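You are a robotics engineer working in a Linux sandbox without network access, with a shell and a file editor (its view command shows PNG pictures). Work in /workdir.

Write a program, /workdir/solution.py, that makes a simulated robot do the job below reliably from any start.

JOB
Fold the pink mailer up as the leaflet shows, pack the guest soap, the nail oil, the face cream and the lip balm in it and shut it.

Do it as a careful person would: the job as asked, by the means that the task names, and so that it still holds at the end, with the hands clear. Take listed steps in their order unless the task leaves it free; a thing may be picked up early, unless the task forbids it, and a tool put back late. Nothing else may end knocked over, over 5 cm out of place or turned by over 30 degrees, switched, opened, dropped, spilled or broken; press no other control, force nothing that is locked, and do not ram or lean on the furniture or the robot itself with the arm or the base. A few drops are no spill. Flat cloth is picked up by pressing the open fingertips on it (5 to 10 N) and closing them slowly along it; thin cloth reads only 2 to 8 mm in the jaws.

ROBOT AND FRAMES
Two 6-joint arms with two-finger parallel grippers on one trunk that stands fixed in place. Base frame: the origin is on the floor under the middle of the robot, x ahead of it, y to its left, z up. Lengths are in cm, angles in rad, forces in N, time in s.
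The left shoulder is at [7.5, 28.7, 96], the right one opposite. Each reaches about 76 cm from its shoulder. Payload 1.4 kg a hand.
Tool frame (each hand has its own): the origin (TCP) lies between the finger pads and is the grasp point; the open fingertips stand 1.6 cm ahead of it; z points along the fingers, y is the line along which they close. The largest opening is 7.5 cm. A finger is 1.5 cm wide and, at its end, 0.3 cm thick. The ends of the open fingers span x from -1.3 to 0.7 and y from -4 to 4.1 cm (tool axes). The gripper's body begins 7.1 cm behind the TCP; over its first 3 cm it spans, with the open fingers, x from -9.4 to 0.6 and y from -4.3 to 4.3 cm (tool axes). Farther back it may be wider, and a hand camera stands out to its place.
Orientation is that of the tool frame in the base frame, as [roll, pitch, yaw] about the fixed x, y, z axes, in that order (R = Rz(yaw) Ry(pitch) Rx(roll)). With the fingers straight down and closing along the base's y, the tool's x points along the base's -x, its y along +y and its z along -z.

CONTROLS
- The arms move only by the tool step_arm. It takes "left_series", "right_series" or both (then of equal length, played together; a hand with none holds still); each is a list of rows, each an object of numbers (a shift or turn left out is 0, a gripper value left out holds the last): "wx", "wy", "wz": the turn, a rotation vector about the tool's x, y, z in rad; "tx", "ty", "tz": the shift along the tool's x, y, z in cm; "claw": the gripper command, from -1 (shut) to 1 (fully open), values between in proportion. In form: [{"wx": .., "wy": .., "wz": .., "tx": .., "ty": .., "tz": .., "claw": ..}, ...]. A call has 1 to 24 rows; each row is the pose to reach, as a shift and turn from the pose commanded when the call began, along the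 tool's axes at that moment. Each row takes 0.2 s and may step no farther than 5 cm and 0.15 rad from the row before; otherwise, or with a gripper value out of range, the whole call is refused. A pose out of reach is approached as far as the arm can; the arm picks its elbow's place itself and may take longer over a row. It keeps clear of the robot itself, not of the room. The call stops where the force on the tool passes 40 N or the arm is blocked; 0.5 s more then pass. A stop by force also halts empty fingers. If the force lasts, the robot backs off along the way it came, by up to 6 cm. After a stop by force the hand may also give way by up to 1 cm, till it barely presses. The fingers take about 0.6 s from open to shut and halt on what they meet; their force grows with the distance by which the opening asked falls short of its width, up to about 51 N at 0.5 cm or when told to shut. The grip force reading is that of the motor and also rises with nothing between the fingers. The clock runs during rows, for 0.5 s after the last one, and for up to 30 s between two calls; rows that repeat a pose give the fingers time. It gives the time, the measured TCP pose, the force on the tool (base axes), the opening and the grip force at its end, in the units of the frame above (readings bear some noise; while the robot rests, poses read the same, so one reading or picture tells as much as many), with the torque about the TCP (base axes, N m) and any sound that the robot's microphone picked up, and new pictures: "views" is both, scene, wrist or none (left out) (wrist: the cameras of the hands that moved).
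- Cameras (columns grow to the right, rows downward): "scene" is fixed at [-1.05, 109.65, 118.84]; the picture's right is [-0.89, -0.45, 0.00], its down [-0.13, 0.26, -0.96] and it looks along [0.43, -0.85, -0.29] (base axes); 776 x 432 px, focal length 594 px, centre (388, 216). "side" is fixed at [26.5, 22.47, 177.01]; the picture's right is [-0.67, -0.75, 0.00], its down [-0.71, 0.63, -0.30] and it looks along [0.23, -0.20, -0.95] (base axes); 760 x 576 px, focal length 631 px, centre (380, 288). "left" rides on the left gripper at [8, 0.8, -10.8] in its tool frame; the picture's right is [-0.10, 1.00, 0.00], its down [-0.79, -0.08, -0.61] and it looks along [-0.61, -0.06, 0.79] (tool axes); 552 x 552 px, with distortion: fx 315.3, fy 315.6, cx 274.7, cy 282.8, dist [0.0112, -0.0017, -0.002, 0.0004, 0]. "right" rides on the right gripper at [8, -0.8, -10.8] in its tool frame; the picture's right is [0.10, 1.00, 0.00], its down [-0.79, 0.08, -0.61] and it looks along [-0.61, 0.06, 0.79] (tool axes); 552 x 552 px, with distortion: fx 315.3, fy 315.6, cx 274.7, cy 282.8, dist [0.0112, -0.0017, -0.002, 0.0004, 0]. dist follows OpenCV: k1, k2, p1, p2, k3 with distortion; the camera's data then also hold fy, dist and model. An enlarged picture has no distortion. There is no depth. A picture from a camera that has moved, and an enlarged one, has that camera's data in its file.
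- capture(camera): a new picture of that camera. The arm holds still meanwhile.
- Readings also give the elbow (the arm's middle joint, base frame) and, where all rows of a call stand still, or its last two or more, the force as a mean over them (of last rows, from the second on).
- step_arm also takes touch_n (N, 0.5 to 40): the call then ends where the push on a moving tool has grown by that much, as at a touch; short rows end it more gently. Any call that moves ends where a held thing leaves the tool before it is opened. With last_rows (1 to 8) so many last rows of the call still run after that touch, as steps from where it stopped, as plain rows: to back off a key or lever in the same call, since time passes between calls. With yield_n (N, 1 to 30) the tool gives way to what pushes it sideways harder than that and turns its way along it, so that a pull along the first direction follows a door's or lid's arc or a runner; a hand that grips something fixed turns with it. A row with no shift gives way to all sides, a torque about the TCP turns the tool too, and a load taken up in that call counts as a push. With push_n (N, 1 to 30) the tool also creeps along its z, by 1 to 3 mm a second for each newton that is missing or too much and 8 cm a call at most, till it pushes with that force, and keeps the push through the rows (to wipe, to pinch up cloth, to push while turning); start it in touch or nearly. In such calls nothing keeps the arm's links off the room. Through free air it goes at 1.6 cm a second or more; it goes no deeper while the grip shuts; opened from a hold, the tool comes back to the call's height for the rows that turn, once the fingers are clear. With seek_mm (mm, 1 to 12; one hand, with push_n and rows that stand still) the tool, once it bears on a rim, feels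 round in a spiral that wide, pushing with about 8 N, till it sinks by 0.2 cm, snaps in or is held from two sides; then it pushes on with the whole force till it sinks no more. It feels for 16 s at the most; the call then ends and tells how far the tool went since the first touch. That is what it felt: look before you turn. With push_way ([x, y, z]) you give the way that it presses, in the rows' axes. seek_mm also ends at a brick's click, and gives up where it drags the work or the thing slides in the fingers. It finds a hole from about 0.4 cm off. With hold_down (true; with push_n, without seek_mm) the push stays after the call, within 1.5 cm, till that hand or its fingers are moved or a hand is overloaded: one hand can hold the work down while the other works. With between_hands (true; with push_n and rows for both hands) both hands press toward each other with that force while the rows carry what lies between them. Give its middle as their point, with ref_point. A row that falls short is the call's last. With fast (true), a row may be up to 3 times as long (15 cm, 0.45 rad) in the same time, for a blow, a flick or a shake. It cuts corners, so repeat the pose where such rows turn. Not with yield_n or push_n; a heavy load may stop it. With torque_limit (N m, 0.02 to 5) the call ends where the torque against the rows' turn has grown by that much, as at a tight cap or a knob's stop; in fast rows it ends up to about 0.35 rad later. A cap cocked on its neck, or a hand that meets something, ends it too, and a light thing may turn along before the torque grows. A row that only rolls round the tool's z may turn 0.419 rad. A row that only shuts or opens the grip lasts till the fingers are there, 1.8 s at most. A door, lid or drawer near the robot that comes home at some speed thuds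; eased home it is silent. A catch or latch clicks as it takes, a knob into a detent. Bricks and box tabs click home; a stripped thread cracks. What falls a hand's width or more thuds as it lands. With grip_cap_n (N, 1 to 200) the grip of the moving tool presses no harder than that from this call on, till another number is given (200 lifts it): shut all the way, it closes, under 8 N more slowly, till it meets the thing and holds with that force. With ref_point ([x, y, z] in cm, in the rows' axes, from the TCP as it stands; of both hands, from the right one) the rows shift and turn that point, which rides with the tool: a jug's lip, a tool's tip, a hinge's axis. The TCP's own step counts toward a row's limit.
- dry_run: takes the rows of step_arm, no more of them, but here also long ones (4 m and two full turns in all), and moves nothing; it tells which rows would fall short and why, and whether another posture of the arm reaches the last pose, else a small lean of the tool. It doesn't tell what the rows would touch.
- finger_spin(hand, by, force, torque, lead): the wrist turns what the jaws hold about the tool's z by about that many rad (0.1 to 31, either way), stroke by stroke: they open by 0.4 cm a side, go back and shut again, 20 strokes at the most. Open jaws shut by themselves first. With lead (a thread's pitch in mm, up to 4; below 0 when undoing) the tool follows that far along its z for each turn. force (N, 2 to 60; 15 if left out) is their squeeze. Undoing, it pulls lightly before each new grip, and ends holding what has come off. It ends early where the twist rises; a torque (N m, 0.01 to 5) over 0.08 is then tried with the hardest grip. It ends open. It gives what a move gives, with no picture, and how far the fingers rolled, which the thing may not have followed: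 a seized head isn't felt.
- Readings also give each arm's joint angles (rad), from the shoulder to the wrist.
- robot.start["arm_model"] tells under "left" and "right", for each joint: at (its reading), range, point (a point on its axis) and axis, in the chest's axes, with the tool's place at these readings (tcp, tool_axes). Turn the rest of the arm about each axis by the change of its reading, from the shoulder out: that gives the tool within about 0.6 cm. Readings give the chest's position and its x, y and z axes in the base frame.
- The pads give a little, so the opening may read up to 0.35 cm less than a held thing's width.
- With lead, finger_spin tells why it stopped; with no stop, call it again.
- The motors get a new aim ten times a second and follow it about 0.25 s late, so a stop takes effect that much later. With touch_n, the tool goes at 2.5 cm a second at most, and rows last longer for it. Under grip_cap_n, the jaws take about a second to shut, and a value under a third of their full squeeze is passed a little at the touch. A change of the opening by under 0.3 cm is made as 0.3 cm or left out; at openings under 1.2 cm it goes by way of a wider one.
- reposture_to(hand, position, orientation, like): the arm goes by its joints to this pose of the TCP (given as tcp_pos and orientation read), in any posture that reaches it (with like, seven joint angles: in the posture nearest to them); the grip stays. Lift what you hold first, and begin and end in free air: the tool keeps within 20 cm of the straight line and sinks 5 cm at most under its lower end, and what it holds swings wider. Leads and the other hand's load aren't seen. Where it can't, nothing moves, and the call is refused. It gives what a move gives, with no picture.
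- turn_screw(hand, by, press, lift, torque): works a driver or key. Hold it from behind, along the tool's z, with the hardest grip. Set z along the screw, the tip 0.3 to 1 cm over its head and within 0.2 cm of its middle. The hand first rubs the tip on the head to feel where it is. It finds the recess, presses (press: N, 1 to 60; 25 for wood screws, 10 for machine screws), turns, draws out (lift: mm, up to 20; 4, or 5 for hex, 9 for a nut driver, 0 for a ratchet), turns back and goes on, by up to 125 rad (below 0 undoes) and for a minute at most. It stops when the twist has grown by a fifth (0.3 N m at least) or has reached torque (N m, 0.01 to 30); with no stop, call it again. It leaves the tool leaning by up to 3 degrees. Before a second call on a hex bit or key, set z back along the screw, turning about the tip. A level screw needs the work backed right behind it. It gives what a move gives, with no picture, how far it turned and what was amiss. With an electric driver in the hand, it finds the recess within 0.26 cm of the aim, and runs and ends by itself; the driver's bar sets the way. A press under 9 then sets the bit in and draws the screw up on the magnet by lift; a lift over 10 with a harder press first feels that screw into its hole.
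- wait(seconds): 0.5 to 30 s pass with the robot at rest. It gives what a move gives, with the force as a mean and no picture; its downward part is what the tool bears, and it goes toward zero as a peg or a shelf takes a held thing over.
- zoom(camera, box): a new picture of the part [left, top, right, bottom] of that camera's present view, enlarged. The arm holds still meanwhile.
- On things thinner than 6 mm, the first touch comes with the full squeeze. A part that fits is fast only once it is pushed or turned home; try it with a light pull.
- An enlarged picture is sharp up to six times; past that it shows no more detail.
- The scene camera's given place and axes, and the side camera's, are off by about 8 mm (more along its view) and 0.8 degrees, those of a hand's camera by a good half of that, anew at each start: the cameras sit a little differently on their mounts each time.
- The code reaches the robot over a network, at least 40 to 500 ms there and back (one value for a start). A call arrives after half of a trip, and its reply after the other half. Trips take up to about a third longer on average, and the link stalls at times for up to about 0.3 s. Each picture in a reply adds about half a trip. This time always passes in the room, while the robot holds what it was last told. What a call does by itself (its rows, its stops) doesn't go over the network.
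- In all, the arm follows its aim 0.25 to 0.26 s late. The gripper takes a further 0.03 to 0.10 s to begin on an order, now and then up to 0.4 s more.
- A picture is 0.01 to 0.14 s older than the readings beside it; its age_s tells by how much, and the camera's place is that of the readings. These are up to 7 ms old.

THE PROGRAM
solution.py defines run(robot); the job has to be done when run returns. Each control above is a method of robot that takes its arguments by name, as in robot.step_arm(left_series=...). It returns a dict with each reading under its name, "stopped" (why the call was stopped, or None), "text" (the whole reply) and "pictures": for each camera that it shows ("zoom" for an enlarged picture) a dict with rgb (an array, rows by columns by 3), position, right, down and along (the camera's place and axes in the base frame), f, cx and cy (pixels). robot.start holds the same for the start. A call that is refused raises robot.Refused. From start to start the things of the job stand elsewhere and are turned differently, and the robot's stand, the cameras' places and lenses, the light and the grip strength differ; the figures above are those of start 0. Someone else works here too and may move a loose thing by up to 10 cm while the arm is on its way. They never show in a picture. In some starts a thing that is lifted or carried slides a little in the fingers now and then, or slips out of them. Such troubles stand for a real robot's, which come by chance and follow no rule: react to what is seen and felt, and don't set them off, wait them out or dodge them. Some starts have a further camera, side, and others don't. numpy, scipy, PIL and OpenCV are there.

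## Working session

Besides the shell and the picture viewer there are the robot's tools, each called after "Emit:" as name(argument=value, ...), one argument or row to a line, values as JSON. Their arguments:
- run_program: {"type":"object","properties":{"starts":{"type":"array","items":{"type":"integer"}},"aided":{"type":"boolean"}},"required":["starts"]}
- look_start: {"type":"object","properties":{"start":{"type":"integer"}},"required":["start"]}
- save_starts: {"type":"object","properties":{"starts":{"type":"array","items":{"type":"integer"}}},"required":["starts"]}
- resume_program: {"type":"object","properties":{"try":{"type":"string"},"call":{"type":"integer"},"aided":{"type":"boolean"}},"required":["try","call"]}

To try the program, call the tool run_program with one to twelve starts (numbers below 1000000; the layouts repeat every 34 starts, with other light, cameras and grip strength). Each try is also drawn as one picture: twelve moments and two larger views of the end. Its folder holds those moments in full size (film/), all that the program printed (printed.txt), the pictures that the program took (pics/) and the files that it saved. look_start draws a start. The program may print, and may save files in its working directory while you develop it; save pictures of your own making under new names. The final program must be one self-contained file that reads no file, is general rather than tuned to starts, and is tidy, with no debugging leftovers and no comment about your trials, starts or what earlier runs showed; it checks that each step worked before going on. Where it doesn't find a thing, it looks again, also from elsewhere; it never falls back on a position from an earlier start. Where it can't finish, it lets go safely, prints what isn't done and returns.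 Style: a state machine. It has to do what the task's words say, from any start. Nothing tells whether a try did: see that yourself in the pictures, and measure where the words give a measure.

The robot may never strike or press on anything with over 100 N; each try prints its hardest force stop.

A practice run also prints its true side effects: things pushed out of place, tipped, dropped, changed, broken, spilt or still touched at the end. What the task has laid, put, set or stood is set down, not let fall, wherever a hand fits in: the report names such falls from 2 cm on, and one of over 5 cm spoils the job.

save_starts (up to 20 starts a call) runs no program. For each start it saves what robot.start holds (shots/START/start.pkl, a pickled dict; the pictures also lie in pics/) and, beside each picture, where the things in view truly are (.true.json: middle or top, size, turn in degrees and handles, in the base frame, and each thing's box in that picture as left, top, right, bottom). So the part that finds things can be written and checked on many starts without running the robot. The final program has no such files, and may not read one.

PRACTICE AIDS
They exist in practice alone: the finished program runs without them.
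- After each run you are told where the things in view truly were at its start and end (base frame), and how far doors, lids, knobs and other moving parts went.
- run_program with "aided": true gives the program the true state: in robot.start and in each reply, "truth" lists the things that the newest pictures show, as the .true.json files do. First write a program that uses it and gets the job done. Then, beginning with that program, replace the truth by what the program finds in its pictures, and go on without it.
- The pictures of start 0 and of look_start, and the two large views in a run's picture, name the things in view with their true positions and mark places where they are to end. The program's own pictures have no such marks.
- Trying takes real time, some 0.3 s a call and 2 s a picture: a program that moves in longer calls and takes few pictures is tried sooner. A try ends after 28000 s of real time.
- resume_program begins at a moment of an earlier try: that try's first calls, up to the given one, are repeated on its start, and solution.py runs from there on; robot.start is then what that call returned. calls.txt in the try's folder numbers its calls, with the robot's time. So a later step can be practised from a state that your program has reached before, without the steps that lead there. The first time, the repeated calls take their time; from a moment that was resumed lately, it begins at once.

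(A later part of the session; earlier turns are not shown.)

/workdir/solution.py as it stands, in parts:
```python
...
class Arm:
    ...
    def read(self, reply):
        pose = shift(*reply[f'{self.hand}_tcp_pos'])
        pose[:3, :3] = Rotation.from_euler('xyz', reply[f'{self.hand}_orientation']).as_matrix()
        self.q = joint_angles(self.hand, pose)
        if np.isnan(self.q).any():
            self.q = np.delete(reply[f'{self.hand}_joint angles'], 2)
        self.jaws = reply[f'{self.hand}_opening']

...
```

```bash
cd /workdir && ls && wc -l src/*.py && cat mk.sh && cat dev/x.py
```

```text
__pycache__
dev
lb.sh
lg.sh
mk.sh
pics
rs.sh
runs
shots
solution.py
src
start0
tw.sh
   210 src/a_base.py
   166 src/b_box.py
   354 src/c_vision.py
    74 src/c_wares.py
   122 src/d_room.py
   250 src/e_rig.py
   565 src/f_strokes.py
   155 src/g_plan.py
   290 src/h_bench.py
   206 src/i_pack.py
   198 src/j_job.py
  2590 total
#!/bin/bash
cd /workdir; cat src/[a-j]_*.py dev/dbg.py "$@" > solution.py

import traceback, time, base64, zlib, io
WATCH=0; STOP=None
def fixed_truth(rig,at,size=60):
    r=rig.robot; return sum((zoom(r,c,at,size).get('truth') or [] for c in ['scene']),[])
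def tip_force(a):
    M=np.array([yielding(a.hand,a.q,e) for e in np.eye(3)]).T; w=1/np.array([.3,.6,.5,.4,.4,.4])
    return np.linalg.lstsq(np.r_[M*w[:,None],.0005*np.eye(3)],np.r_[(a.aim-a.q)*w,0,0,0],rcond=None)[0]
_OWN=('Job','Rig','Arm','ArmModel','WhiteBalance','Room','Bench','Packer','Good','Mailer')
def _flat(o,memo):
    if type(o).__name__ in _OWN:
        if id(o) in memo: return ('@ref',id(o))
        memo[id(o)]=1; return ('@obj',id(o),type(o).__name__,{k:_flat(v.astype(np.float16) if k in('depth','heights') else v,memo) for k,v in o.__dict__.items() if k not in('robot','reply','near','random','attempts','last_stroke')})
    if type(o) is dict: return {k:_flat(v,memo) for k,v in o.items()}
    if type(o) is list: return [_flat(v,memo) for v in o]
    return o
def _unflat(o,memo):
    if type(o) is tuple and len(o) and isinstance(o[0],str) and o[0]=='@ref': return memo[o[1]]
    if type(o) is tuple and len(o) and isinstance(o[0],str) and o[0]=='@obj':
        c=globals()[o[2]]; x=memo[o[1]]=c.__new__(c); x.__dict__.update(_unflat(o[3],memo)); return x
    if type(o) is dict: return {k:_unflat(v,memo) for k,v in o.items()}
    if type(o) is list: return [_unflat(v,memo) for v in o]
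    return o
def checkpoint(job):
    r=job.rig.robot
    if not Spy.twin: open(f'ck{r.n:03d}.txt','w').write(base64.b85encode(zlib.compress(pickle.dumps(dict(job=_flat(job,{}),n=r.n,state=DEV['state'],off=DEV['off'])))).decode())
def restore(robot,txts):
    ds=[pickle.loads(zlib.decompress(base64.b85decode(t))) for t in txts[:1 if Spy.twin else 99]]; js=[_unflat(d['job'],{}) for d in ds]
    d,job=min(zip(ds,js),key=lambda e:sum(np.abs(a.q-np.delete(robot.start[h+'_joint angles'],2)).sum() for h,a in e[1].rig.arms.items()))
    rig=job.rig; rig.robot=Spy(robot); rig.robot.n=d['n']; rig.random=np.random.default_rng(1); rig.reply=robot.start; rig.room.depth=rig.room.depth.astype(float); rig.room.set_heights(rig.room.heights.astype(float))
    for a in rig.arms.values(): a.read(robot.start)
    job.bench.attempts=collections.defaultdict(list); [job.__dict__.setdefault(k,v) for k,v in dict(mends=collections.Counter(),pinches=collections.Counter(),latched=set(),last_stroke={}).items()]; rig.room.__dict__.setdefault('body_front',16.6)
    DEV.update(job=job,state=d['state'],off=d['off']); return job
DEV=dict(job=None,state='survey',off=np.eye(4),truths=[],p0=None)
def wrap_method(cls,name):
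    def deco(f):
        old=getattr(cls,name); g=lambda s,*a,**k: f(old,s,*a,**k); g.__name__=name; setattr(cls,name,g)
    return deco
def own_place(T):
    p=true_place(T)
    if p is None: return None
    P=DEV['off']@on_table(p); return np.array([*P[:2,3],np.arctan2(P[1,0],P[0,0])])
def dplace(a,b): return None if b is None else np.r_[a[:2]-b[:2],wrap(a[2]-b[2])]
@wrap_method(Rig,'view')
def _(old,s,*a):
    v=old(s,*a); DEV['truths'].append(s.robot.truth or []); DEV['views']=DEV.get('views',[])[-1:]+[v]; return v
@wrap_method(Bench,'look')
def _(old,b):
    exp,seen,loose=b.mailer,b.seen,list(b.loose); DEV['truths']=[]; t=time.process_time(); r=b.rig.robot
    try: old(b)
    finally:
        T=sum(DEV['truths'][-2:],[]); A=true_angles(T); m=b.mailer
        if not Spy.twin: pickle.dump(dict(exp=exp.__dict__,seen=seen.__dict__,found=m.__dict__,loose=loose,fixed=b.fixed,A=A,p=own_place(T)),open(f'look{r.n:03d}.pkl','wb'))
        log(f'  LOOK {r.n} {r.t:.0f}s n{len(DEV["truths"])} sh{shown_share(m,DEV["views"]):.2f} cpu{time.process_time()-t:.0f}',pp(m.place),m.lying[:4]*(m.lying!='base'),brief({k:m[k] for k in NAMES if k not in b.fixed}),'\n       err',pp(dplace(m.place,own_place(T))),brief({k:m[k]-A[k] for k in A}))
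    checkpoint(DEV['job'])
@wrap_method(Bench,'confirm')
def _(old,b,hand):
    m=b.mailer
    try: old(b,hand)
    finally:
        v=DEV['views'][-1:]; f=relocated(m,v); log(f'     confirm {b.rig.robot.n} {hand[0]}',pp(dplace(f.place,m.place)),f'agree {agreement(m,v,4):.0f}>{agreement(f,v,4):.0f} sh{shown_share(f,v):.2f}','true',pp(dplace(m.place,own_place(DEV['truths'][-1]))))
@wrap_method(Bench,'make')
def _(old,b,st,p): log(plan_text(st,p),'call',b.rig.robot.n); old(b,st,p)
@wrap_method(Bench,'perform')
def _(old,b,design,*a): log('--',design.__name__,*a); old(b,design,*a)
for _n in ('carry','drag'):
    @wrap_method(Bench,_n)
    def _(old,b,goals):
        log('   ',old.__name__,'to',pp(goals[0]),'call',b.rig.robot.n); r=old(b,goals); log('       ->',r and pp(b.mailer.place)); return r
@wrap_method(Bench,'follow')
def _(old,b,hand,poses,openings,forces=np.zeros((1,3))):
    old(b,hand,poses,openings,forces); r=b.rig.robot; a=b.rig.arms[hand]; tip=tip_of(poses[-1]); R=b.mailer.pose[:3,:3]; extra=''
    if WATCH and DEV['state'] in WATCH: T=zoom(r,'scene',(tip+b.mailer.pose[:3,3]+[0,0,4])/2 if DEV['state']!='pack_goods' else tip,44).get('truth'); extra=pp(own_place(T))+' '+brief({k:v for k,v in true_angles(T).items() if k not in b.fixed})
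    log('      .',r.n,hand[0],'err',np.round((tip_of(a.pose)-tip)@R,1),'F',np.round(tip_force(a)@R,1),'jaw',round(a.jaws,2),extra)
def good_text(g,T):
    t=[t for t in T if t['name']==g.name]
    if g.pose is None: return f'{g.name} ?'
    s=f'{g.name} {np.round(g.pose[:3,3],1)} yaw {np.arctan2(g.pose[1,0],g.pose[0,0])/DEG:.0f}'
    return s+(f" | true {np.round((DEV['off']@[*t[-1]['centre'],1])[:3],1)} yaw {t[-1]['yaw']} tilt {t[-1]['tilt']}" if t else '')
@wrap_method(Good,'find')
def _(old,g,*a):
    p,m=old(g,*a); DEV.setdefault('finds',[]).append(f'{g.name.split()[1]} {m:.2f}'); return p,m
@wrap_method(Packer,'locate')
def _(old,p,g):
    DEV['truths']=[]; DEV['finds']=[]
    try: old(p,g)
    finally: log('  LOCATE',p.rig.robot.n,good_text(g,sum(DEV['truths'],[])),DEV['finds'][:30])
@wrap_method(Packer,'take')
def _(old,p,g,hand,grip,w):
    DEV['truths']=[]; DEV['finds']=[]
    try: old(p,g,hand,grip,w)
    finally: log('  TAKE',p.rig.robot.n,hand,pose_text(g.pose@grip),good_text(g,sum(DEV['truths'],[])),DEV['finds'],'jaws',p.rig.arms[hand].jaws,'F',p.rig.reply[hand+'_finger_force'])
@wrap_method(Packer,'relay')
def _(old,p,g,grips): log('  RELAY'); old(p,g,grips)
@wrap_method(Packer,'pack')
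def _(old,p,g):
    log('-- pack',g.name); old(p,g); checkpoint(DEV['job'])
    if g.packed: log('  PACKED',p.rig.robot.n,good_text(g,[]))
@wrap_method(Survey,'carry_out')
def _(old,s):
    m=old(s); p=[true_place(T) for T in DEV['truths']]; p=[x for x in p if x is not None]
    if p: DEV['off']=m.pose@inv(on_table(p[-1]))
    log('SURVEY',s.rig.robot.n,'true',p and pp(p[0]),p and pp(p[-1]),'est',pp(m.place),'misfit',round(s.calibration.misfit),'views',len(s.calibration.views),'/',len(s.views),'spots',s.calibration.spots[-1],'edge',round(-s.rig.room.depth[0,70],1),'board',s.rig.room.board); return m
class Stop(Exception): pass
for _n in 'survey break_creases raise_front raise_back fold_ears bend_sides roll_sides pack_goods fold_tuck fold_wings shut_lid clear_hands'.split():
    @wrap_method(Job,_n)
    def _(old,job):
        if old.__name__=='survey' and job.bench is not None: return getattr(job,DEV['state'])
        if old.__name__==STOP: raise Stop
        DEV['state']=old.__name__
        try: r=old(job)
        except (Trouble,job.rig.robot.Refused) as t: log('TROUBLE',job.rig.robot.n,t); raise
        except (ValueError,IndexError): log('TROUBLE',job.rig.robot.n,'EXC'); log(traceback.format_exc()); raise
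        if old.__name__=='survey': DEV['state']='break_creases'; checkpoint(job)
        return r
def before(job): pass
def main(robot):
    job=DEV['job']=restore(robot,CK) if 'CK' in globals() else Job(Spy(robot)); before(job)
    try: job.run()
    except Stop: print('stopped at',STOP)
    log('END',job.rig.robot.n,job.rig.robot.t,'clicks',job.rig.clicks,'cpu',round(time.process_time()),{h:np.round(np.median(a.lags,0)/DEG,2) for h,a in job.rig.arms.items()})
def run(robot):
    try: main(robot)
    except Exception: log(traceback.format_exc()); print(traceback.format_exc()[-300:])
```

```bash
cd /workdir && ./mk.sh dev/x.py && python -c "import ast;ast.parse(open('solution.py').read())" && cat dev/dbg.py | head -80 && df -h /workdir | tail -1 && du -sh runs && free -m
```

```text
import pickle
np.set_printoptions(precision=2, suppress=True, linewidth=200)
def log(*a):
    if log.echo: print(*a)
    else:
        with open('log.txt','a') as f: print(*a,file=f)
log.echo=False
class Spy:
    """counts calls, keeps truth"""
    def __init__(s, robot): s.r=robot; s.start=robot.start; s.n=0; s.truth=robot.start.get('truth'); s.Refused=robot.Refused; s.t=0
    def __getattr__(s, k):
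        f=getattr(s.r,k)
        def g(**kw):
            s.n+=1; r=f(**kw)
            if r.get('pictures'): s.truth=r.get('truth')
            s.t=r.get('time_s',s.t)
            for l in r['text'].split('\n'):
                if any(w in l.lower() for w in ('sound','heard','click','thud','short')): log('   [call',s.n,']',l[:200])
            return r
        return g
_view=Rig.view
def _saving_view(self, hand, picture=None):
    picture = picture or self.robot.capture(camera=hand)['pictures'][hand]
    v=_view(self,hand,picture); p=dict(picture); p['rgb']=cv2.imencode('.jpg',p['rgb'],[cv2.IMWRITE_JPEG_QUALITY,97,cv2.IMWRITE_JPEG_SAMPLING_FACTOR,cv2.IMWRITE_JPEG_SAMPLING_FACTOR_444])[1]
    if not getattr(self.robot,'twin',0) == 1:
        pickle.dump(dict(pic=p,hand=hand,q=v.q,way=v.way,pose=v.pose,own=self.arms[hand].balls(),other=self.arms[OTHER[hand]].balls(),counts=self.arms[hand].balance.counts,truth=self.robot.truth,jaws=self.arms[hand].jaws),open(f'view{self.robot.n:03d}{hand[0]}.pkl','wb'))
    return v
Rig.view=_saving_view
Spy.twin=0
def true_place(truth):
    T={t['name']:t for t in truth or []}
    if 'pink mailer' not in T: return None
    m=T['pink mailer']; A=[];B=[]
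    for n,p in (('front wall',(-5.68,0)),('back wall',(5.68,0)),('right outer wall',(0,-9.33)),('left outer wall',(0,9.33))):
        if 'pink mailer '+n in T: A.append(complex(*p)); B.append(complex(*T['pink mailer '+n]['pivot'][:2]))
    if len(A)<2: return np.array([*m['centre'][:2],wrap((m['yaw']+90)*DEG)])
    A=np.array(A+[0]);B=np.array(B+[complex(*m['centre'][:2])]); yaw=np.angle(((B-B.mean())*np.conj(A-A.mean())).sum()); c=B.mean()-A.mean()*np.exp(1j*yaw)
    return np.array([c.real,c.imag,yaw])
TN={'front wall':'front','back wall':'back','lid':'lid','tuck flap':'tuck'}
for _s in SIDE: TN.update({f'{_s} front ear':f'{_s} front ear',f'{_s} back ear':f'{_s} back ear',f'{_s} outer wall':f'{_s} outer',f'{_s} wall top':f'{_s} top',f'{_s} inner wall':f'{_s} inner',f'{_s} lid wing':f'{_s} wing'})
def true_angles(truth): return {TN[t['name'][12:]]:t['now'] for t in truth or [] if 'now' in t and t['name'][12:] in TN}
def brief(d): return ' '.join(f"{''.join(w[0] for w in k.split()) if ' ' in k else k}={v:.0f}" for k,v in sorted(d.items(),key=lambda e:NAMES.index(e[0])) if abs(v)>=2.5)
def pp(p): return 'None' if p is None else f'({p[0]:.2f} {p[1]:.2f} {p[2]/DEG:.1f})'
def zoom(robot, cam, P, size):
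    if not hasattr(zoom,'c'): zoom.c={}
    if cam not in zoom.c: zoom.c[cam]=robot.start['pictures'].get(cam) or robot.capture(camera=cam)['pictures'][cam]
    c=zoom.c[cam]; Q=np.array([c['right'],c['down'],c['along']])@(np.array(P)-c['position'])
    x,y=c['f']*Q[0]/Q[2]+c['cx'],c['f']*Q[1]/Q[2]+c['cy']; H,W=c['rgb'].shape[:2]
    w=c['f']*size/Q[2]/2; hh=w*H/W; x=min(max(x,w),W-w); y=min(max(y,hh),H-hh)
    return robot.zoom(camera=cam,box=[int(x-w),int(y-hh),int(x+w),int(y+hh)])
def hzoom(rig,h,P,size):
    a=rig.arms[h]; c=rig.robot.start['pictures'].get(h) or dict(f=315,cx=276,cy=276); Q=apply(inv(a.model.camera(a.q,a.way)),np.array([P]))[0]
    x,y=c['f']*Q[0]/Q[2]+c['cx'],c['f']*Q[1]/Q[2]+c['cy']; w=c['f']*size/Q[2]/2; x,y=np.clip([x,y],w,552-w)
    return rig.robot.zoom(camera=h,box=[int(x-w),int(y-w),int(x+w),int(y+w)])

def pose_text(P): return f"{np.round((P@[0,0,TIP,1])[:3],1).tolist()} up{np.round(-P[:3,2]*10).astype(int).tolist()} cam{np.round(P[:3,0]*10).astype(int).tolist()}".replace(', ',',')
def plan_text(st,p): return f"   plan {p.hand} {p.score:.2f} {pose_text(st.keys[1].pose[p.way])}"+('' if p.hold is None else f" hold {pose_text(p.hold[0].keys[p.hold[0].pause].pose[p.hold[1]])}")
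/dev/vda        252G  4.9G   77G   7% /
3.4G	runs
               total        used        free      shared  buff/cache   available
Mem:            3984         360        3657          13         182        3624
Swap:              0           0           0
```

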